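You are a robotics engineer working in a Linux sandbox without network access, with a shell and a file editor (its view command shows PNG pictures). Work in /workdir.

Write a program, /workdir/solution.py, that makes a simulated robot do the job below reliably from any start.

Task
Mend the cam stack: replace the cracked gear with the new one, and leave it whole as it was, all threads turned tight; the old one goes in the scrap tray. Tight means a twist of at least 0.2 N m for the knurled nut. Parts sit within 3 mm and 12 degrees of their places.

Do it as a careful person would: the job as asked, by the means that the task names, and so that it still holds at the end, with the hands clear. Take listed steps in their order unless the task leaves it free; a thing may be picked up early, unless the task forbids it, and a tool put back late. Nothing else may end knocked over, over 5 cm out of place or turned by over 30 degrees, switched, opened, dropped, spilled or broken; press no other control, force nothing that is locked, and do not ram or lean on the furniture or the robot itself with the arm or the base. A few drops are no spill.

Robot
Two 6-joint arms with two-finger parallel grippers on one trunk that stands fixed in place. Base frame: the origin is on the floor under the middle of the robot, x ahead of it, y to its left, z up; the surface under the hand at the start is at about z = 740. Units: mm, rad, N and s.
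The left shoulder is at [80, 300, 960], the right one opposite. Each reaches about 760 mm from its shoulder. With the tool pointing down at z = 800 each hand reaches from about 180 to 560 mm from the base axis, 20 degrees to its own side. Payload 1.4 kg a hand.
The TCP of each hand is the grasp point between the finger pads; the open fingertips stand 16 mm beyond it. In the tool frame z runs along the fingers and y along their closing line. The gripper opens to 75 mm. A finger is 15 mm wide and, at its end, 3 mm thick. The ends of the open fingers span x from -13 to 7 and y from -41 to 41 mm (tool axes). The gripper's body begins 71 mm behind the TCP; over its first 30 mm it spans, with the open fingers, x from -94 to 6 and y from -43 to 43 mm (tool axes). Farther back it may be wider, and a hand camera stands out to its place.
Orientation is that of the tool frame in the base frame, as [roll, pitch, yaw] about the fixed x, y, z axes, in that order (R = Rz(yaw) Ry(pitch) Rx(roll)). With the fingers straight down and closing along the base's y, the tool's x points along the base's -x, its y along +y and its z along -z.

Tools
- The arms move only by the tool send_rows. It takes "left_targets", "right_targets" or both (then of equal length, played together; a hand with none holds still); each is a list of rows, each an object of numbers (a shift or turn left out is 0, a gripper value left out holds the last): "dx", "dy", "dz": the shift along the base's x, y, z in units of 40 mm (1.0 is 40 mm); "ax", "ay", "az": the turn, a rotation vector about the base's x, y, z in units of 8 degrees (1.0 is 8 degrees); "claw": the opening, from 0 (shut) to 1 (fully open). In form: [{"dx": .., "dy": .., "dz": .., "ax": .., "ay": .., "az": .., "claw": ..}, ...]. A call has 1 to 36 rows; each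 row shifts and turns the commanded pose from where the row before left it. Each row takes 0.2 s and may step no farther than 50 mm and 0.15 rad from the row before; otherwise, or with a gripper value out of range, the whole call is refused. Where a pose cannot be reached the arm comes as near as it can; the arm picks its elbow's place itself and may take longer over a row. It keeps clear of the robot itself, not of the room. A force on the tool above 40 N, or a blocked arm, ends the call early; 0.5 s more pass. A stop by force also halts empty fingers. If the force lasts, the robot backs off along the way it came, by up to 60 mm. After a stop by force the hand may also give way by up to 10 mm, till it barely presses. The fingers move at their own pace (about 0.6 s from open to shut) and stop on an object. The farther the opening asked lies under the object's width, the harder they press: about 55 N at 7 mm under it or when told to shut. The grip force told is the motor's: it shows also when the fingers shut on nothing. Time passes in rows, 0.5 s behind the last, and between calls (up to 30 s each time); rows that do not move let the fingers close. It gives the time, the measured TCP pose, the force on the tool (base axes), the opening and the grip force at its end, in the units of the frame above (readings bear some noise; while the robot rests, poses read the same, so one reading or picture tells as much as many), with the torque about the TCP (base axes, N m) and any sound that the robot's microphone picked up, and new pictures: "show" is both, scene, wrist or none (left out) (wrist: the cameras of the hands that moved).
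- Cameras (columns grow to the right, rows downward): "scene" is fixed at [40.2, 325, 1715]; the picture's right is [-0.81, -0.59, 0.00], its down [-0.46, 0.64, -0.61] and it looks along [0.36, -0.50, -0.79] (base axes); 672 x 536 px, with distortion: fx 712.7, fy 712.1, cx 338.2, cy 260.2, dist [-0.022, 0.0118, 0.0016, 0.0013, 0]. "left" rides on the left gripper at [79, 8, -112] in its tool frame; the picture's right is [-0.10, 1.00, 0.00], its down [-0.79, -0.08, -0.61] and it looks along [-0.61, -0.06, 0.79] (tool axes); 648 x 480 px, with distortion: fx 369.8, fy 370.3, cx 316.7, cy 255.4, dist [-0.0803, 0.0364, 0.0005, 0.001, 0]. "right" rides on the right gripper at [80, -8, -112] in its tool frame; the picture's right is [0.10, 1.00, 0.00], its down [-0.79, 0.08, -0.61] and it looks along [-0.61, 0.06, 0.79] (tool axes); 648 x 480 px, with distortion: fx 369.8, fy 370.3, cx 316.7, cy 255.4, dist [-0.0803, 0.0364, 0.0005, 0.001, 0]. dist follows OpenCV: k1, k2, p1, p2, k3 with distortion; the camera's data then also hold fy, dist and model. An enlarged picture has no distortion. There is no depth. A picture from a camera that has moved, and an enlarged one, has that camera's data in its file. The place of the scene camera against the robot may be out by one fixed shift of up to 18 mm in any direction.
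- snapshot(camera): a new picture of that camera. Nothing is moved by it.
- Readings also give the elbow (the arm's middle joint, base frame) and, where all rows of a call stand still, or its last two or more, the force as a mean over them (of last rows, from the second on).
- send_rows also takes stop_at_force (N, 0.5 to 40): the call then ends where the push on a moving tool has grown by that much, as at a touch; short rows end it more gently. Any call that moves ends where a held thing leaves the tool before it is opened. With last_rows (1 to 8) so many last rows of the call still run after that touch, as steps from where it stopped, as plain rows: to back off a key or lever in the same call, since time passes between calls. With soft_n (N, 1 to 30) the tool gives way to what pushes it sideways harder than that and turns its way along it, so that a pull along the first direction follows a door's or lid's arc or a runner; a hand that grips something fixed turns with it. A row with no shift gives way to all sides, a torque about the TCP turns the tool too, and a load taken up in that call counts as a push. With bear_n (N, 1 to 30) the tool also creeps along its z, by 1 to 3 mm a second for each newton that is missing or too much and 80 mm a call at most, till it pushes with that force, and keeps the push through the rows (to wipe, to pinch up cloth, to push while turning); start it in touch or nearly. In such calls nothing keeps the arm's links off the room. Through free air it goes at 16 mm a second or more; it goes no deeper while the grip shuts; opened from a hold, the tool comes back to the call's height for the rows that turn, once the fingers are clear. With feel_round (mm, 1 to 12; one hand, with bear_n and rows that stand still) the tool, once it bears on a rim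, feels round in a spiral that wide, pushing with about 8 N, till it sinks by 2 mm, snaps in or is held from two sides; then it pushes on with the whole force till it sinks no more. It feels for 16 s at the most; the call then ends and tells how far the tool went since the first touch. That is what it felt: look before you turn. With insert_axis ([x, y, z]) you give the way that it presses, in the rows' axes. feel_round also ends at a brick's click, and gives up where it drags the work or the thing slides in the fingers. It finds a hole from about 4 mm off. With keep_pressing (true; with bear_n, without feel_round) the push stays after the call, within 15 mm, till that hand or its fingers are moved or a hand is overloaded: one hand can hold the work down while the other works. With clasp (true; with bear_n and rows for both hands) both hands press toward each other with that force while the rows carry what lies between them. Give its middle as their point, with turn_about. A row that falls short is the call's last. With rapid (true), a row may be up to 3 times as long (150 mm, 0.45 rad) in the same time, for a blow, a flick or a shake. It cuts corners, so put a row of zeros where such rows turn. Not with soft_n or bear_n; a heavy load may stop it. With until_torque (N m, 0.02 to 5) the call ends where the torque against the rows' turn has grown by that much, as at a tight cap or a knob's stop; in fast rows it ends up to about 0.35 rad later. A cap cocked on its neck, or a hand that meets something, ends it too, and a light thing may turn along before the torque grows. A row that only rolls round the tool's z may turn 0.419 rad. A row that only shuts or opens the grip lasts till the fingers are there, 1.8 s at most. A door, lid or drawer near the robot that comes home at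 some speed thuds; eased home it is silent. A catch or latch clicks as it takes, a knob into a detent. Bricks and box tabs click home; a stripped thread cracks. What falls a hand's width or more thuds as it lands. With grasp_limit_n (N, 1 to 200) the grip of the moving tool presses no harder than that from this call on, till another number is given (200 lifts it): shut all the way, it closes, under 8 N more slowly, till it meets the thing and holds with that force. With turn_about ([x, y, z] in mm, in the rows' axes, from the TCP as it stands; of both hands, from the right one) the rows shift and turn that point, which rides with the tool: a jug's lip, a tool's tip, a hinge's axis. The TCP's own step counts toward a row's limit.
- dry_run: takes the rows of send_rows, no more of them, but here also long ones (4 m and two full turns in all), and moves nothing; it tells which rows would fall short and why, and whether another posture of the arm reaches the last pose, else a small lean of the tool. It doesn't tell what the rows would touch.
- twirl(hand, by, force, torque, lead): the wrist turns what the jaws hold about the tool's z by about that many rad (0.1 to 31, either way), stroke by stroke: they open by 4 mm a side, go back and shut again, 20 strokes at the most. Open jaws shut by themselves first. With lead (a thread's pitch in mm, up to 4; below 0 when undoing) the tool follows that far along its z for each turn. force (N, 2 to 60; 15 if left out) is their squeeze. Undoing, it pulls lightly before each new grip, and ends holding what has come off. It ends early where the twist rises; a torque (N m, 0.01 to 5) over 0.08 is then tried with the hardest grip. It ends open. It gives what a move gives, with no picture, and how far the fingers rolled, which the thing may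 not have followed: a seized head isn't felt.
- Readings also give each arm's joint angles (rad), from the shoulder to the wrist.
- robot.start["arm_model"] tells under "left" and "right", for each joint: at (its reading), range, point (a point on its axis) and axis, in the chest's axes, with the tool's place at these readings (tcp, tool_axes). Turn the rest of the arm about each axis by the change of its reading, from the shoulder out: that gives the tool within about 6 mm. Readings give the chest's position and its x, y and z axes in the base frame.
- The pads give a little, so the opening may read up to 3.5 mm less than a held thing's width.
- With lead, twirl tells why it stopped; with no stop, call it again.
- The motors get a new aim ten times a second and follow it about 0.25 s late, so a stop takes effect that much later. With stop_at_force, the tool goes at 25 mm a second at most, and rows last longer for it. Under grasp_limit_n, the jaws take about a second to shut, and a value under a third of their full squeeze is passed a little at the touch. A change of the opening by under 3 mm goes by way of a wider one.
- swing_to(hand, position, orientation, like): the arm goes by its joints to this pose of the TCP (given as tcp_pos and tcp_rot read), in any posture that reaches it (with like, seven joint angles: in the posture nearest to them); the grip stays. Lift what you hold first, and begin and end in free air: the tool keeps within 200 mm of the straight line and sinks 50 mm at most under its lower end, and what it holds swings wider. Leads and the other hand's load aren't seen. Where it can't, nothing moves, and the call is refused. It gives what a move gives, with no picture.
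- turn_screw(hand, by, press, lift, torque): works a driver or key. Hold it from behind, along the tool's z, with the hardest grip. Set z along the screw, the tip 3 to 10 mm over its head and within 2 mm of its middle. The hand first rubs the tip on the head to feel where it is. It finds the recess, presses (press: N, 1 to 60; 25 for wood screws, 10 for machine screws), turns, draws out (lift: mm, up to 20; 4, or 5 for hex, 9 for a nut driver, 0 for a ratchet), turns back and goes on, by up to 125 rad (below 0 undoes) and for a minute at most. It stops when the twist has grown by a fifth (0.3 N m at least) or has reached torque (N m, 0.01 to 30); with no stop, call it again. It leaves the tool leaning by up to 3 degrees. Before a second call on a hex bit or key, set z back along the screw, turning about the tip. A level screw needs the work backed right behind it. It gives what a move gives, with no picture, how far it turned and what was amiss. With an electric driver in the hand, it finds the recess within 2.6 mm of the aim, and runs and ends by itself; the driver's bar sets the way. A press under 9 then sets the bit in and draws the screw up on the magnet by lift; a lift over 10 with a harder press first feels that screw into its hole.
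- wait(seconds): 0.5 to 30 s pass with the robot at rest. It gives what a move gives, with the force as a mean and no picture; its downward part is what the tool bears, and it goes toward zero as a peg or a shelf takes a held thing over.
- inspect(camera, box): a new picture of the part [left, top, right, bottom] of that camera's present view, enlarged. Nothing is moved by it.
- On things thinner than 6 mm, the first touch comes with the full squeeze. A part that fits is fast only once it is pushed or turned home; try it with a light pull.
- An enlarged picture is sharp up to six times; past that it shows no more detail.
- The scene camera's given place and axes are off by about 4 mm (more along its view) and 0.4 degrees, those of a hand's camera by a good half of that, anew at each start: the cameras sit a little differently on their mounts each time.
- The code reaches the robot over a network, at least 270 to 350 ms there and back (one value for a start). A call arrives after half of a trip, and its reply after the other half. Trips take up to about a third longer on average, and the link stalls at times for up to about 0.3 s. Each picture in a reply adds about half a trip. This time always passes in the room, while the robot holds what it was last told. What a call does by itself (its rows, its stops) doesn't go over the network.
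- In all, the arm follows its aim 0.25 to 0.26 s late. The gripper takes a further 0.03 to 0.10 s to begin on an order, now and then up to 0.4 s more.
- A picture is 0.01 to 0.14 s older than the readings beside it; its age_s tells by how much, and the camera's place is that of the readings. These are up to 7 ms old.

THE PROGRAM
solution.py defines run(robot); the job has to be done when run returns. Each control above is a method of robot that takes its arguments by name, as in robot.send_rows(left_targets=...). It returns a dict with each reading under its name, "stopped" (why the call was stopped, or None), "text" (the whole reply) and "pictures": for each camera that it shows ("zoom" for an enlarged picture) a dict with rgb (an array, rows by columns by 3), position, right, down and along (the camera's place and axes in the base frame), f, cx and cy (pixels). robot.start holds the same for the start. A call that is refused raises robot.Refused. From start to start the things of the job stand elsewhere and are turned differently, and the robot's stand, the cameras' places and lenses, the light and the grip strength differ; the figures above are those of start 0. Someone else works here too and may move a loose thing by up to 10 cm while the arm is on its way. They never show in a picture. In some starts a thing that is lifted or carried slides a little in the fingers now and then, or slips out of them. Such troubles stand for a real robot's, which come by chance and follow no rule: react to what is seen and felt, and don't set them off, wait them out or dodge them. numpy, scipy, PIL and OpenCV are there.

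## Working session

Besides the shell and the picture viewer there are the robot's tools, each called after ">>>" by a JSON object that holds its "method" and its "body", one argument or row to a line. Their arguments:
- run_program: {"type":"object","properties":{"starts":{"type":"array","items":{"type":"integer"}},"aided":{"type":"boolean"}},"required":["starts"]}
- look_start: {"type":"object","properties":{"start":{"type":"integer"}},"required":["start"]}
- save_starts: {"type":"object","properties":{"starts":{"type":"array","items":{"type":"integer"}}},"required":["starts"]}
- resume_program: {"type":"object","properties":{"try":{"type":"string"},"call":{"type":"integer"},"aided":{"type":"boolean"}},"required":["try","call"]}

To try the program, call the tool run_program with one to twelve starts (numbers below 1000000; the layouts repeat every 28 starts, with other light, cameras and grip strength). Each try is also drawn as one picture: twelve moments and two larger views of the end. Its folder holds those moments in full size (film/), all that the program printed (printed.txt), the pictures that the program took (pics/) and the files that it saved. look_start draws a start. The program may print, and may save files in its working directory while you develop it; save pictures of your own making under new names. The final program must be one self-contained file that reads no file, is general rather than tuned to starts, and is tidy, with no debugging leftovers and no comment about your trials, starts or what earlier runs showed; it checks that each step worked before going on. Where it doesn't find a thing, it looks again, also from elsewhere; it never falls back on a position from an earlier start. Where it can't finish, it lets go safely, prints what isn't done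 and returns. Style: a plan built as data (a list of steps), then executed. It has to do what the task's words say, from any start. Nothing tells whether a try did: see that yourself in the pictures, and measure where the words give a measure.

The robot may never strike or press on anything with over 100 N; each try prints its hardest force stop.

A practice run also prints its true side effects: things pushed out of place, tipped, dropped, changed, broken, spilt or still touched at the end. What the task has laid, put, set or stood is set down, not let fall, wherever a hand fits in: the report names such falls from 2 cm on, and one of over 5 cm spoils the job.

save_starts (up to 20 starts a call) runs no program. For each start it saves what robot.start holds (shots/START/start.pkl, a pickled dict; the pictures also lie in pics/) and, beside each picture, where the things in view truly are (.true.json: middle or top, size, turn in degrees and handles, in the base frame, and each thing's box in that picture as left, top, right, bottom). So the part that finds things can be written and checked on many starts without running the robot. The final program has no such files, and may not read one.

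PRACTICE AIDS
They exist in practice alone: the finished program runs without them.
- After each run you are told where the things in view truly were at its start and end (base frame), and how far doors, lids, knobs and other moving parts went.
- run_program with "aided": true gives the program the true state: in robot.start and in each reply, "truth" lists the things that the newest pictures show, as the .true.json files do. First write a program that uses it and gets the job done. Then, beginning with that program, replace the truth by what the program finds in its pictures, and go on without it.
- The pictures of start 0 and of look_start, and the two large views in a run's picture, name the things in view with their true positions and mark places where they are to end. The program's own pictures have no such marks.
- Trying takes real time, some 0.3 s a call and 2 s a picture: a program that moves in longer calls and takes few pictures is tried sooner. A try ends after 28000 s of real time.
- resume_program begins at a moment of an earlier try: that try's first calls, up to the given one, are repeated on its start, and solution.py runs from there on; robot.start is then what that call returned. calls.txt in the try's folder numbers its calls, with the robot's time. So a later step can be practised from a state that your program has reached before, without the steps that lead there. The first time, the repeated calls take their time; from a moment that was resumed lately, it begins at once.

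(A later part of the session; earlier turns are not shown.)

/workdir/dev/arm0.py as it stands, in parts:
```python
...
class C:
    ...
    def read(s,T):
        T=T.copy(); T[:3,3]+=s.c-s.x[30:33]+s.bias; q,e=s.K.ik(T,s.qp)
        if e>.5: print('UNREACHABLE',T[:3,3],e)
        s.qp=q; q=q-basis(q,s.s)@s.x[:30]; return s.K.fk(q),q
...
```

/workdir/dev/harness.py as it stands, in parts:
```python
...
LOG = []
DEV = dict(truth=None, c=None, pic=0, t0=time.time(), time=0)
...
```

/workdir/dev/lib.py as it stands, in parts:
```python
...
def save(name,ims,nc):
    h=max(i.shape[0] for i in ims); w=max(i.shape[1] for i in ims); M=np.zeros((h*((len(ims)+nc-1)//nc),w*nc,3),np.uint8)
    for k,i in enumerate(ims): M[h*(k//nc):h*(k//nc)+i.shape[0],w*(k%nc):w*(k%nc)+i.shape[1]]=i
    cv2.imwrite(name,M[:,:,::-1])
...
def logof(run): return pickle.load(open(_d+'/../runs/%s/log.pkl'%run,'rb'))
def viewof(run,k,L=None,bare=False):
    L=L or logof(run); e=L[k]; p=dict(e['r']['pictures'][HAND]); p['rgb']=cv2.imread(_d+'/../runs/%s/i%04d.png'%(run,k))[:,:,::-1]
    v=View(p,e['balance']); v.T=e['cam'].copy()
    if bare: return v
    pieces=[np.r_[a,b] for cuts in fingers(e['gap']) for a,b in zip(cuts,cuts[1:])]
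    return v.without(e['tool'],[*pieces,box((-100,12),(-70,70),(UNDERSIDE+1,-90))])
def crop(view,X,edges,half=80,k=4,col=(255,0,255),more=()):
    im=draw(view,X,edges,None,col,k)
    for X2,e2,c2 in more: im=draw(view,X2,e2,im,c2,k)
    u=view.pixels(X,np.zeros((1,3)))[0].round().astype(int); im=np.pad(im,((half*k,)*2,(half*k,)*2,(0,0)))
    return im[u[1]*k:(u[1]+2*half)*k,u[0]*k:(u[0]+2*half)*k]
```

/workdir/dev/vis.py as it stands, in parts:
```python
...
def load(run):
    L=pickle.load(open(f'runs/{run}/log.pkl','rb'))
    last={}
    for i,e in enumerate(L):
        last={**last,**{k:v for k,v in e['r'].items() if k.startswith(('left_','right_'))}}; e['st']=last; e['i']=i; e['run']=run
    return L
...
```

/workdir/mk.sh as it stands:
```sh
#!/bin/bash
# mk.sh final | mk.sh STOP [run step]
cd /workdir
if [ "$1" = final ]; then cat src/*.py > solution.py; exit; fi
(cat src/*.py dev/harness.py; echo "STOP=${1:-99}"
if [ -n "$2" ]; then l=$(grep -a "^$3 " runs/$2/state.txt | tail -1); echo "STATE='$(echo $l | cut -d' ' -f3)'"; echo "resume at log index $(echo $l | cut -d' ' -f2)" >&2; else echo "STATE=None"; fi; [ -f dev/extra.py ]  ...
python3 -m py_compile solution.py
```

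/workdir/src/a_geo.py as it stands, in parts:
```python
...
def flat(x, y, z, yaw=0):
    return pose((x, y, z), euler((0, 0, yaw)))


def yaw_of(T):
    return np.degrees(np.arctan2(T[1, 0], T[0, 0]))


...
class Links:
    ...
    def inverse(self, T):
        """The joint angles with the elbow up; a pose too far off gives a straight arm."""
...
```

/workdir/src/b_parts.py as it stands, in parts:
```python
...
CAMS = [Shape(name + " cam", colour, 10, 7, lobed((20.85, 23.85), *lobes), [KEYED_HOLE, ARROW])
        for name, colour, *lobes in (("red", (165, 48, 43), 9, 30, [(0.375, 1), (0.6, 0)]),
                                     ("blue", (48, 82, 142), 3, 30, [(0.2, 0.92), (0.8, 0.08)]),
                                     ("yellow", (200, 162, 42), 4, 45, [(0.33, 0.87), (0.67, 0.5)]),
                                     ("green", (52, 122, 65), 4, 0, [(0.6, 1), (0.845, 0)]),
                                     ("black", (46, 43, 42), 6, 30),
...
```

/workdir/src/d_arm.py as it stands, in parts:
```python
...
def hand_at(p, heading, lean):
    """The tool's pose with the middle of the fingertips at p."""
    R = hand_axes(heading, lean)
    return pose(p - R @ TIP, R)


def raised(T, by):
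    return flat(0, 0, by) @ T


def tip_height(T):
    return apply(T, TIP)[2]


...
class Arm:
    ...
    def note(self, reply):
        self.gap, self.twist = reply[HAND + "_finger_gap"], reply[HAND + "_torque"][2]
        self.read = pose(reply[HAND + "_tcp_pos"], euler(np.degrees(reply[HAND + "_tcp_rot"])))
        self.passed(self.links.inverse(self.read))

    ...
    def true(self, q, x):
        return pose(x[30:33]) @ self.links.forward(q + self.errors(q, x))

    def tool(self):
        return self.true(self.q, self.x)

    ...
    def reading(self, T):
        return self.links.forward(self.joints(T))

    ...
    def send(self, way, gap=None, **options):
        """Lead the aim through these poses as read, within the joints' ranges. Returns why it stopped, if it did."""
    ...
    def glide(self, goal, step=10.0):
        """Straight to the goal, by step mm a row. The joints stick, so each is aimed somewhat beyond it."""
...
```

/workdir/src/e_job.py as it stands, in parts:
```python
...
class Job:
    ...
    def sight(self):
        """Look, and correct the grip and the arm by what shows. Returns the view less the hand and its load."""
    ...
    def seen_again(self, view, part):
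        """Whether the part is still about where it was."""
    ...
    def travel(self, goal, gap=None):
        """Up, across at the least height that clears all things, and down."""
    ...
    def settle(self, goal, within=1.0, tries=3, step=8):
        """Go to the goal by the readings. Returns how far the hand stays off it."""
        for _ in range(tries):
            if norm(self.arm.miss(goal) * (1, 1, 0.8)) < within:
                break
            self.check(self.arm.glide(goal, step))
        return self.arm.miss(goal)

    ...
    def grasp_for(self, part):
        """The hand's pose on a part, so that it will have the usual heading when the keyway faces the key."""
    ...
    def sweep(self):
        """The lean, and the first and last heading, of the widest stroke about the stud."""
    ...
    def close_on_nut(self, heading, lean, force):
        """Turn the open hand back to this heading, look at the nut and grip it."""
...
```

```bash
cd /workdir && cat > dev/extra.py <<'EOF'
def tr():
    t = LOG[-1]['r']['truth']
    xs = sorted([x for x in t if x['name'] in ('knurled nut', 'pressure plate', 'pattern cam', 'cracked gear')], key=lambda x: -x['centre'][2])
    return ' '.join('%d' % x['yaw'] for x in xs) + '  xy ' + ' '.join('%d,%d' % tuple(np.array(x['centre'][:2]) - DEV['c'][:2]) for x in xs[:5]) + ' z %s %s' % (xs[0]['centre'][2], xs[1]['centre'][2]) + str([v for k, v in LOG[-1]['r'].items() if 'sound' in k] or '')
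def rest(job, n=6):
    a = job.arm; r = a.robot.send_rows(right_targets=[{}] * n); a.note(r); return a.twist
def probe(job):
    arm, nut = job.arm, job.nut
    y = DEV['c'][1]; total = 120 if y > -100 else 220 if y > -150 else 420
    print('P total', total)
    lean, last, first = job.sweep()
    done = 0
    while done < total:
        job.close_on_nut(first, lean, 200)
        h = first; z = tip_height(arm.tool())
        while h - 20 >= last and done < total:
            s = arm.send([arm.reading(hand_at((0, 0, z - 1), g, lean)) for g in np.linspace(h, h - 20, 4)[1:]], until_torque=0.5)
            h -= 20; done += 20; m = arm.twist; lag = np.degrees(arm.links.inverse(arm.aim)[5] - arm.q[5])
            print('P done %d lag %.2f Mz %.2f rest %.2f | %s %s' % (done, lag, m, rest(job, 3), tr(), s or ''))
            if s: done = total
    arm.send([], nut.opening); print('P open', tr())
    cam = job.cams[-1]
    T = job.grasp_for(cam); job.travel(raised(T, 22), cam.opening)
    print('P seen', job.seen_again(job.sight(), cam), yaw_of(cam.X))
    T = job.grasp_for(cam); job.settle(T, 1.3, 5); arm.send([], 0, grasp_limit_n=35); print('P gripped', arm.gap, tr())
    T = arm.tool()
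    for a in (3, 6, 9, 12, 15, 18, 21, 24):
        s = arm.send([arm.reading(flat(0, 0, 0, a) @ T)]); lag = np.degrees(arm.links.inverse(arm.aim)[5] - arm.q[5])
        print('P back %d lag %.2f Mz %.2f | %s %s' % (a, lag, arm.twist, tr(), s or ''))
    arm.send([], cam.opening); print('P open', tr())
    arm.glide(raised(arm.tool(), 22)); print('P seen', job.seen_again(job.sight(), cam), yaw_of(cam.X), tr())
    job.close_on_nut(0, lean, 200); z = tip_height(arm.tool())
    for a in range(2, 21, 2):
        s = arm.send([arm.reading(hand_at((0, 0, z), -a, lean))]); lag = np.degrees(arm.links.inverse(arm.aim)[5] - arm.q[5])
        print('P again %d lag %.2f Mz %.2f | %s %s' % (a, lag, arm.twist, tr(), s or ''))
    arm.send([], nut.opening)
    for a in range(3):
        arm.send([arm.reading(hand_at((0, 0, z + 30), h, lean)) for h in np.linspace(-20, 20, 5) * (-1) ** a]); 
    for h in (0, 20, 40, 20, 0, -20, -40):
        arm.send([arm.reading(hand_at((0, 0, z + 30), h, lean))]); lag = np.degrees(arm.links.inverse(arm.aim)[5] - arm.q[5])
        print('P air %d lag %.2f Mz %.2f rest %.2f' % (h, lag, arm.twist, rest(job)))
    print('P end', tr())
def _plan(job): return [("find the stack", job.survey), ("probe", lambda: probe(job))]
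plan = _plan
EOF
./mk.sh 99; python3 - <<'EOF'
import json,glob
for s in range(28):
    f=glob.glob('/workdir/shots/%d/pics/*scene*.true.json'%s) or glob.glob('/workdir/shots/%d/*scene*.true.json'%s)
    if not f: print(s,'none'); continue
    t=json.load(open(f[0])); t=t if isinstance(t,list) else t.get('things',t)
    g={x['name']:x for x in t}
    print(s,[ (n,g[n].get('centre',g[n].get('top'))[:2]) for n in ('knurled nut','new gear','scrap') if n in g])
EOF
```

```text
0 [('knurled nut', [464.0, -130.0]), ('new gear', [368.0, -72.0]), ('scrap', [488.0, 38.0])]
1 [('knurled nut', [464.0, -130.0]), ('new gear', [535.0, -254.0]), ('scrap', [427.0, 23.0])]
2 [('knurled nut', [464.0, -80.0]), ('new gear', [569.0, -164.0]), ('scrap', [514.0, 73.0])]
3 [('knurled nut', [464.0, -80.0]), ('new gear', [351.0, -78.0]), ('scrap', [520.0, 93.0])]
4 [('knurled nut', [464.0, -80.0]), ('new gear', [402.0, 39.0]), ('scrap', [577.0, 101.0])]
5 [('knurled nut', [464.0, -80.0]), ('new gear', [316.0, 49.0]), ('scrap', [532.0, 90.0])]
6 [('knurled nut', [464.0, -80.0]), ('new gear', [366.0, 8.0]), ('scrap', [590.0, 4.0])]
7 [('knurled nut', [464.0, -80.0]), ('new gear', [343.0, -22.0]), ('scrap', [611.0, 47.0])]
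8 [('knurled nut', [464.0, -80.0]), ('new gear', [420.0, 129.0]), ('scrap', [568.0, 81.0])]
9 [('knurled nut', [464.0, -80.0]), ('new gear', [354.0, -99.0]), ('scrap', [537.0, 78.0])]
10 [('knurled nut', [464.0, -130.0]), ('new gear', [349.0, -2.0]), ('scrap', [526.0, 47.0])]
11 [('knurled nut', [464.0, -80.0]), ('new gear', [318.0, -30.0]), ('scrap', [413.0, 93.0])]
12 [('knurled nut', [464.0, -80.0]), ('new gear', [318.0, -33.0]), ('scrap', [391.0, 101.0])]
13 [('knurled nut', [464.0, -80.0]), ('new gear', [353.0, 92.0]), ('scrap', [589.0, 2.0])]
14 [('knurled nut', [464.0, -80.0]), ('new gear', [374.0, -29.0]), ('scrap', [543.0, 38.0])]
15 [('knurled nut', [514.0, -180.0]), ('new gear', [438.0, -90.0]), ('scrap', [555.0, -33.0])]
16 [('knurled nut', [464.0, -80.0]), ('new gear', [408.0, 110.0]), ('scrap', [559.0, 43.0])]
17 [('knurled nut', [464.0, -80.0]), ('new gear', [541.0, -148.0]), ('scrap', [479.0, 95.0])]
18 [('knurled nut', [464.0, -180.0]), ('new gear', [448.0, -305.0]), ('scrap', [568.0, -23.0])]
19 [('knurled nut', [514.0, -180.0]), ('new gear', [437.0, 25.0]), ('scrap', [583.0, 3.0])]
20 [('knurled nut', [464.0, -80.0]), ('new gear', [432.0, 106.0]), ('scrap', [348.0, -114.0])]
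21 [('knurled nut', [464.0, -80.0]), ('new gear', [449.0, 26.0]), ('scrap', [570.0, 69.0])]
22 [('knurled nut', [464.0, -180.0]), ('new gear', [599.0, -154.0]), ('scrap', [502.0, -13.0])]
23 [('knurled nut', [464.0, -80.0]), ('new gear', [383.0, 73.0]), ('scrap', [538.0, 77.0])]
24 [('knurled nut', [464.0, -80.0]), ('new gear', [372.0, -95.0]), ('scrap', [489.0, 87.0])]
25 [('knurled nut', [464.0, -80.0]), ('new gear', [371.0, 101.0]), ('scrap', [557.0, 36.0])]
26 [('knurled nut', [464.0, -80.0]), ('new gear', [311.0, 22.0]), ('scrap', [509.0, 75.0])]
27 [('knurled nut', [464.0, -130.0]), ('new gear', [417.0, -6.0]), ('scrap', [603.0, -73.0])]
```

>>> {"method": "run_program", "body": {
  "starts": [2,1,15,18],
  "aided": true
}}

```text
start 2: the program ran to its end; ended at 132 s after 83 calls; force stops 0; side effects: none; picture: runs/017_start2/film.png
truly, at the start (base frame, mm): new gear middle [569.0, -164.0, 748.0], turned 24.0 degrees; pattern cam middle [464.0, -80.0, 795.0], turned -90.0 degrees; pattern cam middle [464.0, -81.0, 805.0], turned -90.0 degrees; pattern cam middle [464.0, -80.0, 815.0], turned -90.0 degrees; pattern cam middle [464.0, -80.0, 825.0], turned -90.0 degrees; pattern cam middle [464.0, -80.0, 835.0], turned -90.0 degrees; pattern cam middle [464.0, -81.0, 845.0], turned -90.0 degrees; pressure plate middle [464.0, -80.0, 854.0], turned -90.0 degrees; knurled nut middle [464.0, -80.0, 865.0], turned -90.0 degrees; cracked gear middle [464.0, -80.0, 782.0], turned -90.0 degrees; scrap top [514.0, 73.0, 744.0], turned -97.0 degrees; top end bell middle [449.0, 300.0, 764.0], turned -90.0 degrees; thick washer middle [419.0, 193.0, 744.0], turned -90.0 degrees; thick washer middle [474.0, 193.0, 744.0], turned -90.0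 degrees; thumb nut middle [549.0, 300.0, 747.0], turned -90.0 degrees; brush cartridge middle [549.0, 240.0, 750.0], turned -90.0 degrees
truly, at the end (base frame, mm): new gear middle [569.0, -164.0, 748.0], turned 24.0 degrees; pattern cam middle [464.0, -80.0, 795.0], turned -88.0 degrees; pattern cam middle [464.0, -81.0, 805.0], turned -87.0 degrees; pattern cam middle [464.0, -80.0, 815.0], turned -87.0 degrees; pattern cam middle [464.0, -80.0, 825.0], turned -86.0 degrees; pattern cam middle [464.0, -80.0, 835.0], turned -86.0 degrees; pattern cam middle [464.0, -80.0, 845.0], turned -73.0 degrees; pressure plate middle [464.0, -80.0, 854.0], turned -73.0 degrees; knurled nut middle [464.0, -80.0, 865.0], turned -151.0 degrees; cracked gear middle [464.0, -80.0, 782.0], turned -88.0 degrees; scrap top [514.0, 73.0, 744.0], turned -97.0 degrees; scrap tray middle [514.0, 73.0, 751.0], turned -97.0 degrees; top end bell middle [449.0, 300.0, 764.0], turned -90.0 degrees; thick washer middle [474.0, 193.0, 744.0], turned -90.0 degrees; brush cartridge middle [549.0, 185.0, 750.0], turned -90.0 degrees; thick washer middle [419.0, 193.0, 744.0], turned -90.0 degrees
90 -90  xy 0,0 0,0 0,-1 0,0 0,0 z 864.0 853.0
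P back 3 lag -1.96 Mz -0.31 | -164 -90 -89 -89 -90 -90 -90 -90 -90  xy 0,0 0,0 0,-1 0,0 0,0 z 864.0 853.0
P back 6 lag -2.63 Mz -0.42 | -164 -89 -89 -89 -89 -89 -90 -90 -90  xy 0,0 0,0 0,-1 0,0 0,0 z 864.0 853.0
P back 9 lag -2.93 Mz -0.46 | -163 -87 -87 -87 -87 -88 -88 -88 -89  xy 0,0 0,0 0,-1 0,0 0,0 z 864.0 853.0
P back 12 lag -2.24 Mz -0.33 | -159 -83 -83 -87 -87 -88 -88 -88 -89  xy 0,0 0,0 0,-1 0,0 0,0 z 864.0 853.0
P back 15 lag -2.30 Mz -0.36 | -157 -80 -80 -87 -87 -88 -88 -88 -89  xy 0,0 0,0 0,-1 0,0 0,0 z 864.0 853.0
P back 18 lag -3.17 Mz -0.39 | -155 -78 -78 -87 -87 -87 -88 -88 -89  xy 0,0 0,0 0,-1 0,0 0,0 z 864.0 853.0
P back 21 lag -3.41 Mz -0.45 | -153 -75 -75 -86 -87 -87 -88 -88 -89  xy 0,0 0,0 0,0 0,0 0,0 z 865.0 853.0
P back 24 lag -4.12 Mz -0.63 | -151 -73 -73 -86 -86 -87 -87 -88 -88  xy 0,0 0,0 0,0 0,0 0,0 z 865.0 853.0
P open -151 -73 -73 -86 -86 -87 -87 -88 -88  xy 0,0 0,0 0,0 0,0 0,0 z 865.0 854.0
P seen False 0.0 -151 -73 -73 -86 -86 -87 -87 -88 -88  xy 0,0 0,0 0,0 0,0 0,0 z 865.0 854.0
P again 2 lag 1.69 Mz 0.24 | -151 -73 -73 -86 -86 -87 -87 -88 -88  xy 0,0 0,0 0,0 0,0 0,0 z 865.0 854.0
P again 4 lag 2.95 Mz 0.43 | -151 -73 -73 -86 -86 -87 -87 -88 -88  xy 0,0 0,0 0,0 0,0 0,0 z 865.0 854.0
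P again 6 lag 3.45 Mz 0.52 | -151 -73 -73 -86 -86 -87 -87 -88 -88  xy 0,0 0,0 0,0 0,0 0,0 z 865.0 854.0
P again 8 lag 2.98 Mz 0.48 | -151 -73 -73 -86 -86 -87 -87 -88 -88  xy 0,0 0,0 0,0 0,0 0,0 z 865.0 854.0
P again 10 lag 3.28 Mz 0.44 | -151 -73 -73 -86 -86 -87 -87 -88 -88  xy 0,0 0,0 0,0 0,0 0,0 z 865.0 854.0
P again 12 lag 2.90 Mz 0.44 | -151 -73 -73 -86 -86 -87 -87 -88 -88  xy 0,0 0,0 0,0 0,0 0,0 z 865.0 854.0
P again 14 lag 3.20 Mz 0.42 | -151 -73 -73 -86 -86 -87 -87 -88 -88  xy 0,0 0,0 0,0 0,0 0,0 z 865.0 854.0
P again 16 lag 2.72 Mz 0.31 | -151 -73 -73 -86 -86 -87 -87 -88 -88  xy 0,0 0,0 0,0 0,0 0,0 z 865.0 854.0
P again 18 lag 2.18 Mz 0.37 | -151 -73 -73 -86 -86 -87 -87 -88 -88  xy 0,0 0,0 0,0 0,0 0,0 z 865.0 854.0
P again 20 lag 2.24 Mz 0.27 | -151 -73 -73 -86 -86 -87 -87 -88 -88  xy 0,0 0,0 0,0 0,0 0,0 z 865.0 854.0
P air 0 lag 0.33 Mz 0.02 rest 0.05
P air 20 lag -0.25 Mz -0.05 rest -0.03
P air 40 lag -0.54 Mz 0.03 rest -0.03
P air 20 lag 0.30 Mz 0.03 rest 0.00
P air 0 lag -0.03 Mz 0.01 rest 0.02
P air -20 lag 0.15 Mz 0.04 rest 0.01
P air -40 lag 0.12 Mz 0.05 rest 0.02
P end -151 -73 -73 -86 -86 -87 -87 -88 -88  xy 0,0 0,0 0,0 0,0 0,0 z 865.0 854.0
The cam stack is mended.
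END t 132 wall 419

start 1: the program ran to its end; ended at 152 s after 91 calls; force stops 0; side effects: none; picture: runs/017_start1/film.png
truly, at the start (base frame, mm): new gear middle [535.0, -254.0, 748.0], turned -25.0 degrees; pattern cam middle [464.0, -130.0, 795.0], turned -90.0 degrees; pattern cam middle [464.0, -131.0, 805.0], turned -90.0 degrees; pattern cam middle [464.0, -130.0, 815.0], turned -90.0 degrees; pattern cam middle [464.0, -130.0, 825.0], turned -90.0 degrees; pattern cam middle [464.0, -130.0, 835.0], turned -90.0 degrees; pattern cam middle [464.0, -131.0, 845.0], turned -90.0 degrees; pressure plate middle [464.0, -130.0, 854.0], turned -90.0 degrees; knurled nut middle [464.0, -130.0, 865.0], turned -90.0 degrees; cracked gear middle [464.0, -130.0, 782.0], turned -90.0 degrees; scrap top [427.0, 23.0, 744.0], turned -14.0 degrees; top end bell middle [449.0, 250.0, 764.0], turned -90.0 degrees; thick washer middle [419.0, 143.0, 744.0], turned -90.0 degrees; thick washer middle [474.0, 143.0, 744.0], turned -90.0 degrees; thumb nut middle [549.0, 310.0, 747.0], turned -90.0 degrees; thumb nut middle [549.0, 250.0, 747.0], turned -90.0 degrees
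truly, at the end (base frame, mm): new gear middle [535.0, -254.0, 748.0], turned -25.0 degrees; pattern cam middle [464.0, -130.0, 795.0], turned -86.0 degrees; pattern cam middle [464.0, -131.0, 805.0], turned -86.0 degrees; pattern cam middle [464.0, -130.0, 815.0], turned -85.0 degrees; pattern cam middle [464.0, -130.0, 825.0], turned -85.0 degrees; pattern cam middle [464.0, -130.0, 835.0], turned -84.0 degrees; pattern cam middle [464.0, -130.0, 845.0], turned -72.0 degrees; pressure plate middle [464.0, -130.0, 854.0], turned -72.0 degrees; knurled nut middle [464.0, -130.0, 865.0], turned -151.0 degrees; cracked gear middle [464.0, -130.0, 782.0], turned -87.0 degrees; scrap top [427.0, 23.0, 744.0], turned -14.0 degrees; scrap tray middle [427.0, 23.0, 751.0], turned -14.0 degrees; top end bell middle [449.0, 250.0, 764.0], turned -90.0 degrees; thick washer middle [474.0, 143.0, 744.0], turned -90.0 degrees; brush cartridge middle [549.0, 135.0, 750.0], turned -90.0 degrees; thick washer middle [419.0, 143.0, 744.0], turned -90.0 degrees
-90 -90  xy 0,0 0,0 0,-1 0,0 0,0 z 864.0 853.0
P back 3 lag -2.08 Mz -0.28 | -164 -90 -89 -90 -90 -90 -90 -90 -90  xy 0,0 0,0 0,-1 0,0 0,0 z 864.0 853.0
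P back 6 lag -2.81 Mz -0.44 | -163 -88 -87 -87 -88 -88 -89 -89 -89  xy 0,0 0,0 0,-1 0,0 0,0 z 864.0 853.0
P back 9 lag -2.55 Mz -0.33 | -160 -84 -84 -85 -86 -86 -86 -87 -87  xy 0,0 0,0 0,-1 0,0 0,0 z 864.0 853.0
P back 12 lag -2.36 Mz -0.32 | -157 -81 -81 -85 -86 -86 -86 -87 -87  xy 0,0 0,0 0,-1 0,0 0,0 z 864.0 853.0
P back 15 lag -2.43 Mz -0.37 | -155 -78 -78 -85 -86 -86 -86 -87 -87  xy 0,0 0,0 0,-1 0,0 0,0 z 864.0 853.0
P back 18 lag -3.20 Mz -0.41 | -153 -76 -76 -85 -85 -86 -86 -87 -87  xy 0,0 0,0 0,0 0,0 0,0 z 865.0 853.0
P back 21 lag -3.67 Mz -0.52 | -151 -74 -74 -84 -85 -86 -86 -87 -87  xy 0,0 0,0 0,0 0,0 0,0 z 865.0 853.0
P back 24 lag -4.54 Mz -0.67 | -151 -72 -72 -84 -85 -85 -86 -86 -87  xy 0,0 0,0 0,0 0,0 0,0 z 865.0 853.0
P open -151 -72 -72 -84 -85 -85 -86 -86 -87  xy 0,0 0,0 0,0 0,0 0,0 z 865.0 854.0
P seen False 0.0 -151 -72 -72 -84 -85 -85 -86 -86 -87  xy 0,0 0,0 0,0 0,0 0,0 z 865.0 854.0
P again 2 lag 1.90 Mz 0.21 | -151 -72 -72 -84 -85 -85 -86 -86 -87  xy 0,0 0,0 0,0 0,0 0,0 z 865.0 854.0
P again 4 lag 3.67 Mz 0.48 | -151 -72 -72 -84 -85 -85 -86 -86 -87  xy 0,0 0,0 0,0 0,0 0,0 z 865.0 854.0
P again 6 lag 4.74 Mz 0.71 | -151 -72 -72 -84 -85 -85 -86 -86 -87  xy 0,0 0,0 0,0 0,0 0,0 z 865.0 854.0
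P again 8 lag 4.48 Mz 0.61 | -151 -72 -72 -84 -85 -85 -86 -86 -87  xy 0,0 0,0 0,0 0,0 0,0 z 865.0 854.0
P again 10 lag 3.53 Mz 0.54 | -151 -72 -72 -84 -85 -85 -86 -86 -87  xy 0,0 0,0 0,0 0,0 0,0 z 865.0 854.0
P again 12 lag 3.92 Mz 0.51 | -151 -72 -72 -84 -85 -85 -86 -86 -87  xy 0,0 0,0 0,0 0,0 0,0 z 865.0 854.0
P again 14 lag 3.62 Mz 0.57 | -151 -72 -72 -84 -85 -85 -86 -86 -87  xy 0,0 0,0 0,0 0,0 0,0 z 865.0 854.0
P again 16 lag 4.27 Mz 0.64 | -151 -72 -72 -84 -85 -85 -86 -86 -87  xy 0,0 0,0 0,0 0,0 0,0 z 865.0 854.0
P again 18 lag 4.51 Mz 0.67 | -151 -72 -72 -84 -85 -85 -86 -86 -87  xy 0,0 0,0 0,0 0,0 0,0 z 865.0 854.0
P again 20 lag 4.52 Mz 0.69 | -151 -72 -72 -84 -85 -85 -86 -86 -87  xy 0,0 0,0 0,0 0,0 0,0 z 865.0 854.0
P air 0 lag 0.22 Mz 0.02 rest 0.04
P air 20 lag -0.13 Mz -0.01 rest -0.06
P air 40 lag -0.16 Mz -0.03 rest -0.05
P air 20 lag 0.12 Mz 0.02 rest 0.04
P air 0 lag 0.59 Mz 0.01 rest 0.01
P air -20 lag 0.30 Mz 0.05 rest 0.00
P air -40 lag 0.44 Mz 0.00 rest 0.03
P end -151 -72 -72 -84 -85 -85 -86 -86 -87  xy 0,0 0,0 0,0 0,0 0,0 z 865.0 854.0
The cam stack is mended.
END t 152 wall 497

start 15: the program ran to its end; ended at 154 s after 95 calls; force stops 0; side effects: none; picture: runs/017_start15/film.png
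truly, at the start (base frame, mm): new gear middle [438.0, -90.0, 748.0], turned 112.0 degrees; pattern cam middle [514.0, -180.0, 795.0], turned -90.0 degrees; pattern cam middle [514.0, -181.0, 805.0], turned -90.0 degrees; pattern cam middle [514.0, -180.0, 815.0], turned -90.0 degrees; pattern cam middle [514.0, -180.0, 825.0], turned -90.0 degrees; pattern cam middle [514.0, -180.0, 835.0], turned -90.0 degrees; pattern cam middle [514.0, -181.0, 845.0], turned -90.0 degrees; pressure plate middle [514.0, -180.0, 854.0], turned -90.0 degrees; knurled nut middle [514.0, -180.0, 865.0], turned -90.0 degrees; cracked gear middle [514.0, -180.0, 782.0], turned -90.0 degrees; scrap top [555.0, -33.0, 744.0], turned -78.0 degrees; top end bell middle [499.0, 200.0, 764.0], turned -90.0 degrees; thick washer middle [469.0, 93.0, 744.0], turned -90.0 degrees; studded end bell middle [474.0, 515.0, 800.0], turned -90.0 degrees; thumb nut middle [599.0, 260.0, 747.0], turned -90.0 degrees; thick washer middle [524.0, 93.0, 744.0], turned -90.0 degrees
truly, at the end (base frame, mm): new gear middle [438.0, -90.0, 748.0], turned 112.0 degrees; pattern cam middle [514.0, -180.0, 795.0], turned -87.0 degrees; pattern cam middle [514.0, -181.0, 805.0], turned -87.0 degrees; pattern cam middle [514.0, -180.0, 815.0], turned -86.0 degrees; pattern cam middle [514.0, -180.0, 825.0], turned -86.0 degrees; pattern cam middle [514.0, -180.0, 835.0], turned -85.0 degrees; pattern cam middle [514.0, -180.0, 845.0], turned -72.0 degrees; pressure plate middle [514.0, -180.0, 854.0], turned -72.0 degrees; knurled nut middle [514.0, -180.0, 865.0], turned -149.0 degrees; cracked gear middle [514.0, -180.0, 782.0], turned -88.0 degrees; scrap top [555.0, -33.0, 744.0], turned -78.0 degrees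; scrap tray middle [555.0, -33.0, 751.0], turned -78.0 degrees; thick washer middle [524.0, 93.0, 744.0], turned -90.0 degrees; brush cartridge middle [599.0, 85.0, 750.0], turned -90.0 degrees; thick washer middle [469.0, 93.0, 744.0], turned -90.0 degrees; cam stack leaflet middle [836.0, -259.0, 873.0], turned -91.0 degrees
0 -90 -90  xy 0,0 0,0 0,-1 0,0 0,0 z 864.0 853.0
P back 3 lag -1.71 Mz -0.26 | -162 -89 -89 -89 -89 -89 -90 -90 -90  xy 0,0 0,0 0,-1 0,0 0,0 z 864.0 853.0
P back 6 lag -1.94 Mz -0.41 | -160 -86 -86 -86 -87 -87 -88 -88 -88  xy 0,0 0,0 0,-1 0,0 0,0 z 864.0 853.0
P back 9 lag -1.79 Mz -0.25 | -157 -83 -83 -87 -87 -87 -88 -88 -88  xy 0,0 0,0 0,-1 0,0 0,0 z 864.0 853.0
P back 12 lag -1.64 Mz -0.37 | -154 -80 -80 -86 -87 -87 -87 -88 -88  xy 0,0 0,0 0,-1 0,0 0,0 z 864.0 853.0
P back 15 lag -2.17 Mz -0.40 | -152 -78 -78 -86 -86 -87 -87 -88 -88  xy 0,0 0,0 0,-1 0,0 0,0 z 865.0 853.0
P back 18 lag -2.47 Mz -0.43 | -150 -75 -75 -86 -86 -87 -87 -88 -88  xy 0,0 0,0 0,0 0,0 0,0 z 865.0 853.0
P back 21 lag -3.59 Mz -0.67 | -149 -73 -73 -85 -86 -86 -87 -87 -88  xy 0,0 0,0 0,0 0,0 0,1 z 865.0 853.0
P back 24 lag -4.56 Mz -0.73 | -149 -72 -72 -85 -86 -86 -87 -87 -88  xy 0,0 0,1 0,0 0,0 0,0 z 865.0 853.0
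P open -149 -72 -72 -85 -86 -86 -87 -87 -88  xy 0,0 0,1 0,0 0,0 0,0 z 865.0 854.0
P seen False 0.0 -149 -72 -72 -85 -86 -86 -87 -87 -88  xy 0,0 0,1 0,0 0,0 0,0 z 865.0 854.0
P again 2 lag 1.91 Mz 0.17 | -149 -72 -72 -85 -86 -86 -87 -87 -88  xy 0,0 0,0 0,0 0,0 0,0 z 865.0 854.0
P again 4 lag 3.72 Mz 0.41 | -149 -72 -72 -85 -86 -86 -87 -87 -88  xy 0,0 0,0 0,0 0,0 0,0 z 865.0 854.0
P again 6 lag 4.53 Mz 0.68 | -149 -72 -72 -85 -86 -86 -87 -87 -88  xy 0,0 0,0 0,0 0,0 0,0 z 865.0 854.0
P again 8 lag 4.34 Mz 0.51 | -149 -72 -72 -85 -86 -86 -87 -87 -88  xy 0,0 0,0 0,0 0,0 0,0 z 865.0 854.0
P again 10 lag 3.89 Mz 0.41 | -149 -72 -72 -85 -86 -86 -87 -87 -88  xy 0,0 0,0 0,0 0,0 0,0 z 865.0 854.0
P again 12 lag 4.59 Mz 0.52 | -149 -72 -72 -85 -86 -86 -87 -87 -88  xy 0,0 0,0 0,0 0,0 0,0 z 865.0 854.0
P again 14 lag 4.76 Mz 0.56 | -149 -72 -72 -85 -86 -86 -87 -87 -88  xy 0,0 0,0 0,0 0,0 0,0 z 865.0 854.0
P again 16 lag 5.21 Mz 0.61 | -149 -72 -72 -85 -86 -86 -87 -87 -88  xy 0,0 0,0 0,0 0,0 0,0 z 865.0 854.0
P again 18 lag 5.57 Mz 0.66 | -149 -72 -72 -85 -86 -86 -87 -87 -88  xy 0,0 0,0 0,0 0,0 0,0 z 865.0 854.0
P again 20 lag 5.76 Mz 0.80 | -149 -72 -72 -85 -86 -86 -87 -87 -88  xy 0,0 0,0 0,0 0,0 0,0 z 865.0 854.0
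P air 0 lag 1.12 Mz 0.01 rest 0.01
P air 20 lag 0.74 Mz -0.02 rest -0.02
P air 40 lag 0.76 Mz -0.02 rest -0.02
P air 20 lag 1.15 Mz 0.04 rest 0.00
P air 0 lag 1.11 Mz 0.03 rest 0.02
P air -20 lag 1.02 Mz 0.02 rest 0.01
P air -40 lag 1.29 Mz 0.02 rest 0.01
P end -149 -72 -72 -85 -86 -86 -87 -87 -88  xy 0,0 0,0 0,0 0,0 0,0 z 865.0 854.0
The cam stack is mended.
END t 154 wall 496

start 18: the program ran to its end; ended at 150 s after 91 calls; force stops 0; side effects: none; picture: runs/017_start18/film.png
truly, at the start (base frame, mm): new gear middle [448.0, -305.0, 748.0], turned 161.0 degrees; pattern cam middle [464.0, -180.0, 795.0], turned -90.0 degrees; pattern cam middle [464.0, -181.0, 805.0], turned -90.0 degrees; pattern cam middle [464.0, -180.0, 815.0], turned -90.0 degrees; pattern cam middle [464.0, -180.0, 825.0], turned -90.0 degrees; pattern cam middle [464.0, -180.0, 835.0], turned -90.0 degrees; pattern cam middle [464.0, -181.0, 845.0], turned -90.0 degrees; pressure plate middle [464.0, -180.0, 854.0], turned -90.0 degrees; knurled nut middle [464.0, -180.0, 865.0], turned -90.0 degrees; cracked gear middle [464.0, -180.0, 782.0], turned -90.0 degrees; scrap top [568.0, -23.0, 744.0], turned -97.0 degrees; top end bell middle [449.0, 200.0, 764.0], turned -90.0 degrees; studded end bell middle [424.0, 515.0, 800.0], turned -90.0 degrees; thick washer middle [419.0, 93.0, 744.0], turned -90.0 degrees; thumb nut middle [549.0, 260.0, 747.0], turned -90.0 degrees; thumb nut middle [549.0, 200.0, 747.0], turned -90.0 degrees
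truly, at the end (base frame, mm): new gear middle [448.0, -305.0, 748.0], turned 161.0 degrees; pattern cam middle [464.0, -180.0, 795.0], turned -89.0 degrees; pattern cam middle [464.0, -181.0, 805.0], turned -88.0 degrees; pattern cam middle [464.0, -180.0, 815.0], turned -88.0 degrees; pattern cam middle [464.0, -180.0, 825.0], turned -87.0 degrees; pattern cam middle [464.0, -180.0, 835.0], turned -87.0 degrees; pattern cam middle [464.0, -181.0, 845.0], turned -74.0 degrees; pressure plate middle [463.0, -180.0, 854.0], turned -74.0 degrees; knurled nut middle [464.0, -180.0, 865.0], turned -152.0 degrees; cracked gear middle [464.0, -180.0, 782.0], turned -90.0 degrees; scrap top [568.0, -23.0, 744.0], turned -97.0 degrees; scrap tray middle [568.0, -23.0, 751.0], turned -97.0 degrees; cam stack leaflet middle [766.0, -228.0, 873.0], turned -94.0 degrees; thick washer middle [474.0, 93.0, 744.0], turned -90.0 degrees; thick washer middle [419.0, 93.0, 744.0], turned -90.0 degrees; top end bell middle [449.0, 200.0, 764.0], turned -90.0 degrees
0,-1 0,0 0,0 z 864.0 853.0
P back 3 lag -1.77 Mz -0.31 | -164 -89 -89 -89 -90 -90 -90 -90 -90  xy 0,0 0,0 0,-1 0,0 0,0 z 864.0 853.0
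P back 6 lag -2.10 Mz -0.32 | -162 -87 -87 -89 -89 -89 -89 -90 -90  xy 0,0 0,0 0,-1 0,0 0,0 z 864.0 853.0
P back 9 lag -2.03 Mz -0.27 | -160 -84 -84 -88 -89 -89 -89 -90 -90  xy 0,0 0,0 0,-1 0,0 0,0 z 864.0 853.0
P back 12 lag -2.28 Mz -0.38 | -157 -81 -81 -88 -88 -89 -89 -90 -90  xy 0,0 0,0 0,-1 0,0 0,0 z 864.0 853.0
P back 15 lag -2.72 Mz -0.48 | -155 -79 -78 -88 -88 -89 -89 -89 -90  xy 0,0 0,0 0,-1 0,0 0,0 z 864.0 853.0
P back 18 lag -2.83 Mz -0.46 | -153 -76 -76 -87 -88 -88 -89 -89 -90  xy 0,0 0,0 0,0 0,1 0,1 z 865.0 853.0
P back 21 lag -3.54 Mz -0.66 | -152 -75 -74 -87 -88 -88 -89 -89 -90  xy 0,0 0,0 0,0 0,1 0,1 z 865.0 853.0
P back 24 lag -4.46 Mz -0.73 | -152 -74 -73 -86 -87 -88 -88 -89 -90  xy 0,0 0,0 0,0 0,1 0,1 z 865.0 853.0
P open -152 -74 -73 -86 -87 -88 -88 -89 -90  xy 0,0 0,0 0,0 0,0 0,0 z 865.0 854.0
P seen False 0.0 -152 -74 -73 -86 -87 -88 -88 -89 -90  xy 0,0 0,0 0,0 0,0 0,0 z 865.0 854.0
P again 2 lag 1.70 Mz 0.30 | -152 -74 -73 -86 -87 -88 -88 -89 -90  xy 0,0 0,0 0,-1 0,0 0,0 z 865.0 854.0
P again 4 lag 3.49 Mz 0.45 | -152 -74 -73 -86 -87 -88 -88 -89 -90  xy 0,0 0,0 0,-1 0,0 0,0 z 865.0 854.0
P again 6 lag 4.75 Mz 0.65 | -152 -74 -73 -86 -87 -88 -88 -89 -90  xy 0,0 0,0 0,-1 0,0 0,0 z 865.0 854.0
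P again 8 lag 4.60 Mz 0.51 | -152 -74 -73 -86 -87 -88 -88 -89 -90  xy 0,0 0,0 0,-1 0,0 0,0 z 865.0 854.0
P again 10 lag 4.41 Mz 0.58 | -152 -74 -73 -86 -87 -88 -88 -89 -90  xy 0,0 -1,0 0,-1 0,0 0,0 z 865.0 854.0
P again 12 lag 3.68 Mz 0.52 | -152 -74 -73 -86 -87 -88 -88 -89 -90  xy 0,0 -1,0 0,-1 0,0 0,0 z 865.0 854.0
P again 14 lag 3.99 Mz 0.51 | -152 -74 -74 -86 -87 -88 -88 -89 -90  xy 0,0 -1,0 0,-1 0,0 0,0 z 865.0 854.0
P again 16 lag 4.25 Mz 0.52 | -152 -74 -74 -86 -87 -88 -88 -89 -90  xy 0,0 -1,0 0,-1 0,0 0,0 z 865.0 854.0
P again 18 lag 4.37 Mz 0.59 | -152 -74 -74 -87 -87 -88 -88 -89 -90  xy 0,0 -1,0 0,-1 0,0 0,0 z 865.0 854.0
P again 20 lag 4.58 Mz 0.63 | -152 -74 -74 -87 -87 -88 -88 -89 -90  xy 0,0 -1,0 0,-1 0,0 0,0 z 865.0 854.0
P air 0 lag 0.50 Mz 0.03 rest -0.04
P air 20 lag -0.20 Mz -0.06 rest -0.03
P air 40 lag -0.32 Mz -0.03 rest -0.01
P air 20 lag 0.40 Mz 0.02 rest -0.01
P air 0 lag 0.66 Mz 0.00 rest 0.02
P air -20 lag 0.60 Mz 0.04 rest 0.00
P air -40 lag 0.53 Mz 0.01 rest 0.00
P end -152 -74 -74 -87 -87 -88 -88 -89 -90  xy 0,0 -1,0 0,-1 0,0 0,0 z 865.0 854.0
The cam stack is mended.
END t 150 wall 466
```

```bash
cd /workdir && for r in 017_start2 017_start1 017_start15 017_start18; do echo == $r; grep -a "^P" runs/$r/out.txt | grep -av "back\|again\|air" | cut -c1-220; done
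```

```text
== 017_start2
P total 120
P done 20 lag 1.36 Mz 0.11 rest 0.11 | -108 -90 -90 -90 -90 -90 -90 -90 -90  xy 0,0 0,0 0,-1 0,0 0,0 z 865.0 853.0 
P done 40 lag 1.68 Mz 0.15 rest 0.14 | -128 -91 -90 -90 -90 -90 -90 -90 -90  xy 0,0 0,0 0,-1 0,0 0,0 z 865.0 853.0 
P done 60 lag 1.98 Mz 0.26 rest 0.11 | -147 -91 -91 -90 -90 -90 -90 -90 -90  xy 0,0 0,0 0,-1 0,0 0,0 z 865.0 853.0 
P done 80 lag 3.24 Mz 0.49 rest 0.49 | -165 -91 -91 -90 -90 -90 -90 -90 -90  xy 0,0 0,0 0,-1 0,0 0,0 z 864.0 853.0 
P done 100 lag 4.87 Mz 0.74 rest 0.74 | -165 -91 -90 -90 -90 -90 -90 -90 -90  xy 0,0 0,0 0,-1 0,0 0,0 z 864.0 853.0 
P done 120 lag 4.01 Mz 0.59 rest 0.56 | -165 -91 -90 -90 -90 -90 -90 -90 -90  xy 0,0 0,0 0,-1 0,0 0,0 z 864.0 853.0 
P open -165 -90 -90 -90 -90 -90 -90 -90 -90  xy 0,0 0,0 0,-1 0,0 0,0 z 864.0 853.0
P seen False 0.0
P gripped 44.9 -165 -90 -90 -90 -90 -90 -90 -90 -90  xy 0,0 0,0 0,-1 0,0 0,0 z 864.0 853.0
P open -151 -73 -73 -86 -86 -87 -87 -88 -88  xy 0,0 0,0 0,0 0,0 0,0 z 865.0 854.0
P seen False 0.0 -151 -73 -73 -86 -86 -87 -87 -88 -88  xy 0,0 0,0 0,0 0,0 0,0 z 865.0 854.0
P end -151 -73 -73 -86 -86 -87 -87 -88 -88  xy 0,0 0,0 0,0 0,0 0,0 z 865.0 854.0
== 017_start1
P total 220
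P done 20 lag 1.43 Mz 0.11 rest 0.10 | -109 -90 -90 -90 -90 -90 -90 -90 -90  xy 0,0 0,0 0,-1 0,0 0,0 z 865.0 853.0 
P done 40 lag 1.72 Mz 0.15 rest 0.11 | -128 -91 -90 -90 -90 -90 -90 -90 -90  xy 0,0 0,0 0,-1 0,0 0,0 z 865.0 853.0 
P done 60 lag 2.13 Mz 0.21 rest 0.11 | -148 -91 -91 -90 -90 -90 -90 -90 -90  xy 0,0 0,0 0,-1 0,0 0,0 z 865.0 853.0 
P done 80 lag 3.75 Mz 0.54 rest 0.47 | -165 -91 -91 -90 -90 -90 -90 -90 -90  xy 0,0 0,0 0,-1 0,0 0,0 z 864.0 853.0 
P done 100 lag 3.75 Mz 0.52 rest 0.50 | -165 -91 -90 -90 -90 -90 -90 -90 -90  xy 0,0 0,0 0,-1 0,0 0,0 z 864.0 853.0 
P done 120 lag 4.44 Mz 0.69 rest 0.67 | -165 -91 -90 -90 -90 -90 -90 -90 -90  xy 0,0 0,0 0,-1 0,0 0,0 z 864.0 853.0 
P done 140 lag 4.46 Mz 0.62 rest 0.62 | -165 -90 -90 -90 -90 -90 -90 -90 -90  xy 0,0 0,0 0,-1 0,0 0,0 z 864.0 853.0 
P done 160 lag 3.33 Mz 0.48 rest 0.42 | -165 -90 -90 -90 -90 -90 -90 -90 -90  xy 0,0 0,0 0,-1 0,0 0,0 z 864.0 853.0 
P done 180 lag 4.45 Mz 0.67 rest 0.63 | -165 -90 -90 -90 -90 -90 -90 -90 -90  xy 0,0 0,0 0,-1 0,0 0,0 z 864.0 853.0 
P done 200 lag 3.59 Mz 0.51 rest 0.53 | -165 -90 -90 -90 -90 -90 -90 -90 -90  xy 0,0 0,0 0,-1 0,0 0,0 z 864.0 853.0 
P done 220 lag 2.60 Mz 0.41 rest 0.42 | -165 -90 -90 -90 -90 -90 -90 -90 -90  xy 0,0 0,0 0,-1 0,0 0,0 z 864.0 853.0 
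P open -165 -90 -90 -90 -90 -90 -90 -90 -90  xy 0,0 0,0 0,-1 0,0 0,0 z 864.0 853.0
P seen False 0.0
P gripped 45.3 -165 -90 -90 -90 -90 -90 -90 -90 -90  xy 0,0 0,0 0,-1 0,0 0,0 z 864.0 853.0
P open -151 -72 -72 -84 -85 -85 -86 -86 -87  xy 0,0 0,0 0,0 0,0 0,0 z 865.0 854.0
P seen False 0.0 -151 -72 -72 -84 -85 -85 -86 -86 -87  xy 0,0 0,0 0,0 0,0 0,0 z 865.0 854.0
P end -151 -72 -72 -84 -85 -85 -86 -86 -87  xy 0,0 0,0 0,0 0,0 0,0 z 865.0 854.0
== 017_start15
P total 420
P done 20 lag 1.65 Mz 0.18 rest 0.11 | -108 -90 -90 -90 -90 -90 -90 -90 -90  xy 0,0 0,0 0,-1 0,0 0,0 z 865.0 853.0 
P done 40 lag 1.95 Mz 0.23 rest 0.14 | -128 -91 -91 -90 -90 -90 -90 -90 -90  xy 0,0 0,0 0,-1 0,0 0,0 z 865.0 853.0 
P done 60 lag 2.26 Mz 0.27 rest 0.14 | -147 -91 -91 -90 -90 -90 -90 -90 -90  xy 0,0 0,0 0,-1 0,0 0,0 z 865.0 853.0 
P done 80 lag 2.99 Mz 0.40 rest 0.39 | -165 -91 -91 -90 -90 -90 -90 -90 -90  xy 0,0 0,0 0,-1 0,0 0,0 z 864.0 853.0 
P done 100 lag 4.52 Mz 0.65 rest 0.67 | -165 -91 -90 -90 -90 -90 -90 -90 -90  xy 0,0 0,0 0,-1 0,0 0,0 z 864.0 853.0 
P done 120 lag 4.43 Mz 0.64 rest 0.60 | -165 -91 -90 -90 -90 -90 -90 -90 -90  xy 0,0 0,0 0,-1 0,0 0,0 z 864.0 853.0 
P done 140 lag 3.80 Mz 0.61 rest 0.56 | -165 -90 -90 -90 -90 -90 -90 -90 -90  xy 0,0 0,0 0,-1 0,0 0,0 z 864.0 853.0 
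P done 160 lag 4.70 Mz 0.75 rest 0.69 | -165 -90 -90 -90 -90 -90 -90 -90 -90  xy 0,0 0,0 0,-1 0,0 0,0 z 864.0 853.0 
P done 180 lag 4.12 Mz 0.66 rest 0.59 | -165 -90 -90 -90 -90 -90 -90 -90 -90  xy 0,0 0,0 0,-1 0,0 0,0 z 864.0 853.0 
P done 200 lag 3.04 Mz 0.49 rest 0.45 | -165 -90 -90 -90 -90 -90 -90 -90 -90  xy 0,0 0,0 0,-1 0,0 0,0 z 864.0 853.0 
P done 220 lag 0.00 Mz -0.08 rest -0.01 | -163 -90 -90 -90 -90 -90 -90 -90 -90  xy 0,0 0,0 0,-1 0,0 0,0 z 864.0 853.0 stopped in row 3 (right hand): the torque grew by the amount asked; the commanded pose is now the meas
P open -163 -90 -90 -90 -90 -90 -90 -90 -90  xy 0,0 0,0 0,-1 0,0 0,0 z 864.0 853.0
P seen False 0.0
P gripped 44.9 -163 -90 -90 -90 -90 -90 -90 -90 -90  xy 0,0 0,0 0,-1 0,0 0,0 z 864.0 853.0
P open -149 -72 -72 -85 -86 -86 -87 -87 -88  xy 0,0 0,1 0,0 0,0 0,0 z 865.0 854.0
P seen False 0.0 -149 -72 -72 -85 -86 -86 -87 -87 -88  xy 0,0 0,1 0,0 0,0 0,0 z 865.0 854.0
P end -149 -72 -72 -85 -86 -86 -87 -87 -88  xy 0,0 0,0 0,0 0,0 0,0 z 865.0 854.0
== 017_start18
P total 420
P done 20 lag 1.16 Mz 0.14 rest 0.11 | -109 -90 -90 -90 -90 -90 -90 -90 -90  xy 0,0 0,0 0,-1 0,0 0,0 z 865.0 853.0 
P done 40 lag 1.51 Mz 0.15 rest 0.11 | -128 -91 -90 -90 -90 -90 -90 -90 -90  xy 0,0 0,0 0,-1 0,0 0,0 z 865.0 853.0 
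P done 60 lag 2.04 Mz 0.19 rest 0.15 | -147 -91 -91 -90 -90 -90 -90 -90 -90  xy 0,0 0,0 0,-1 0,0 0,0 z 865.0 853.0 
P done 80 lag 3.19 Mz 0.51 rest 0.47 | -165 -91 -91 -90 -90 -90 -90 -90 -90  xy 0,0 0,0 0,-1 0,0 0,0 z 864.0 853.0 
P done 100 lag 3.77 Mz 0.53 rest 0.54 | -165 -91 -90 -90 -90 -90 -90 -90 -90  xy 0,0 0,0 0,-1 0,0 0,0 z 864.0 853.0 
P done 120 lag 3.99 Mz 0.56 rest 0.58 | -165 -91 -90 -90 -90 -90 -90 -90 -90  xy 0,0 0,0 0,-1 0,0 0,0 z 864.0 853.0 
P done 140 lag 3.77 Mz 0.57 rest 0.56 | -165 -90 -90 -90 -90 -90 -90 -90 -90  xy 0,0 0,0 0,-1 0,0 0,0 z 864.0 853.0 
P done 160 lag 4.04 Mz 0.63 rest 0.59 | -165 -90 -90 -90 -90 -90 -90 -90 -90  xy 0,0 0,0 0,-1 0,0 0,0 z 864.0 853.0 
P done 180 lag 3.03 Mz 0.43 rest 0.41 | -165 -90 -90 -90 -90 -90 -90 -90 -90  xy 0,0 0,0 0,-1 0,0 0,0 z 864.0 853.0 
P done 200 lag 0.23 Mz 0.01 rest -0.02 | -165 -90 -90 -90 -90 -90 -90 -90 -90  xy 0,0 0,0 0,-1 0,0 0,0 z 864.0 853.0 
P done 220 lag 0.00 Mz -0.01 rest -0.02 | -165 -90 -90 -90 -90 -90 -90 -90 -90  xy 0,0 0,0 0,-1 0,0 0,0 z 864.0 854.0 stopped in row 4 (right hand): the held thing left the tool; the commanded pose is now the measured on
P open -165 -90 -90 -90 -90 -90 -90 -90 -90  xy 0,0 0,0 0,-1 0,0 0,0 z 864.0 854.0
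P seen False 0.0
P gripped 45.1 -165 -90 -90 -90 -90 -90 -90 -90 -90  xy 0,0 0,0 0,-1 0,0 0,0 z 864.0 853.0
P open -152 -74 -73 -86 -87 -88 -88 -89 -90  xy 0,0 0,0 0,0 0,0 0,0 z 865.0 854.0
P seen False 0.0 -152 -74 -73 -86 -87 -88 -88 -89 -90  xy 0,0 0,0 0,0 0,0 0,0 z 865.0 854.0
P end -152 -74 -74 -87 -87 -88 -88 -89 -90  xy 0,0 -1,0 0,-1 0,0 0,0 z 865.0 854.0
```

```bash
cd /workdir && grep -a -B4 "^P seen" runs/017_start1/out.txt | cut -c1-200; cat > t22.py <<'EOF'
import sys; sys.path.insert(0,'dev')
from lib import *
import re
ims=[]
for run in ('017_start1','017_start15'):
    L=logof(run); txt=open('runs/%s/out.txt'%run).read().split('\n')
    ks=[]
    for i,l in enumerate(txt):
        if l.startswith('P seen'):
            j=i
            while 'look' not in txt[j]: j-=1
            ks.append(int(txt[j].split()[0]))
    for k in ks:
        v=viewof(run,k,L,True)
        ims.append(crop(v,flat(0,0,850),CAMS[-1].edges,110,2))
save('tmp/a.png',ims,2)
EOF
python3 t22.py
```

```text
  43 t74 send n10 claw 63  -> tip [ -1.6  -3.  884.8] h -35.5 lean 9.7 lead [1.9 1.9 1.4] gap 62.7 F [0. 1. 0.] Mz 0.01 
  44 t75 send n2   -> tip [ -0.5   0.3 867.6] h -35.0 lean 10.1 lead [-0.6  0.7 -4.5] gap 62.7 F [0. 1. 1.] Mz -0.01 
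  45 look
       learn base y [-1.2  0.4  1.1] [0.1 0. ] n 105 share 0.89 tip moved [ 0.7 -0.3 -0.5] 
P seen False 0.0
--
P open -151 -72 -72 -84 -85 -85 -86 -86 -87  xy 0,0 0,0 0,0 0,0 0,0 z 865.0 854.0
  57 t93 send n4   -> tip [ -1.5   0.6 862.9] h -11.0 lean 9.7 lead [2.2 0.9 4.2] gap 63.3 F [-0. -1. -1.] Mz -0.03 
  58 look
       learn base y [-0.  -0.   0.9] [-0.2 -0.3] n 135 share 0.93 tip moved [-0.   0.1 -0.6] 
P seen False 0.0 -151 -72 -72 -84 -85 -85 -86 -86 -87  xy 0,0 0,0 0,0 0,0 0,0 z 865.0 854.0
```

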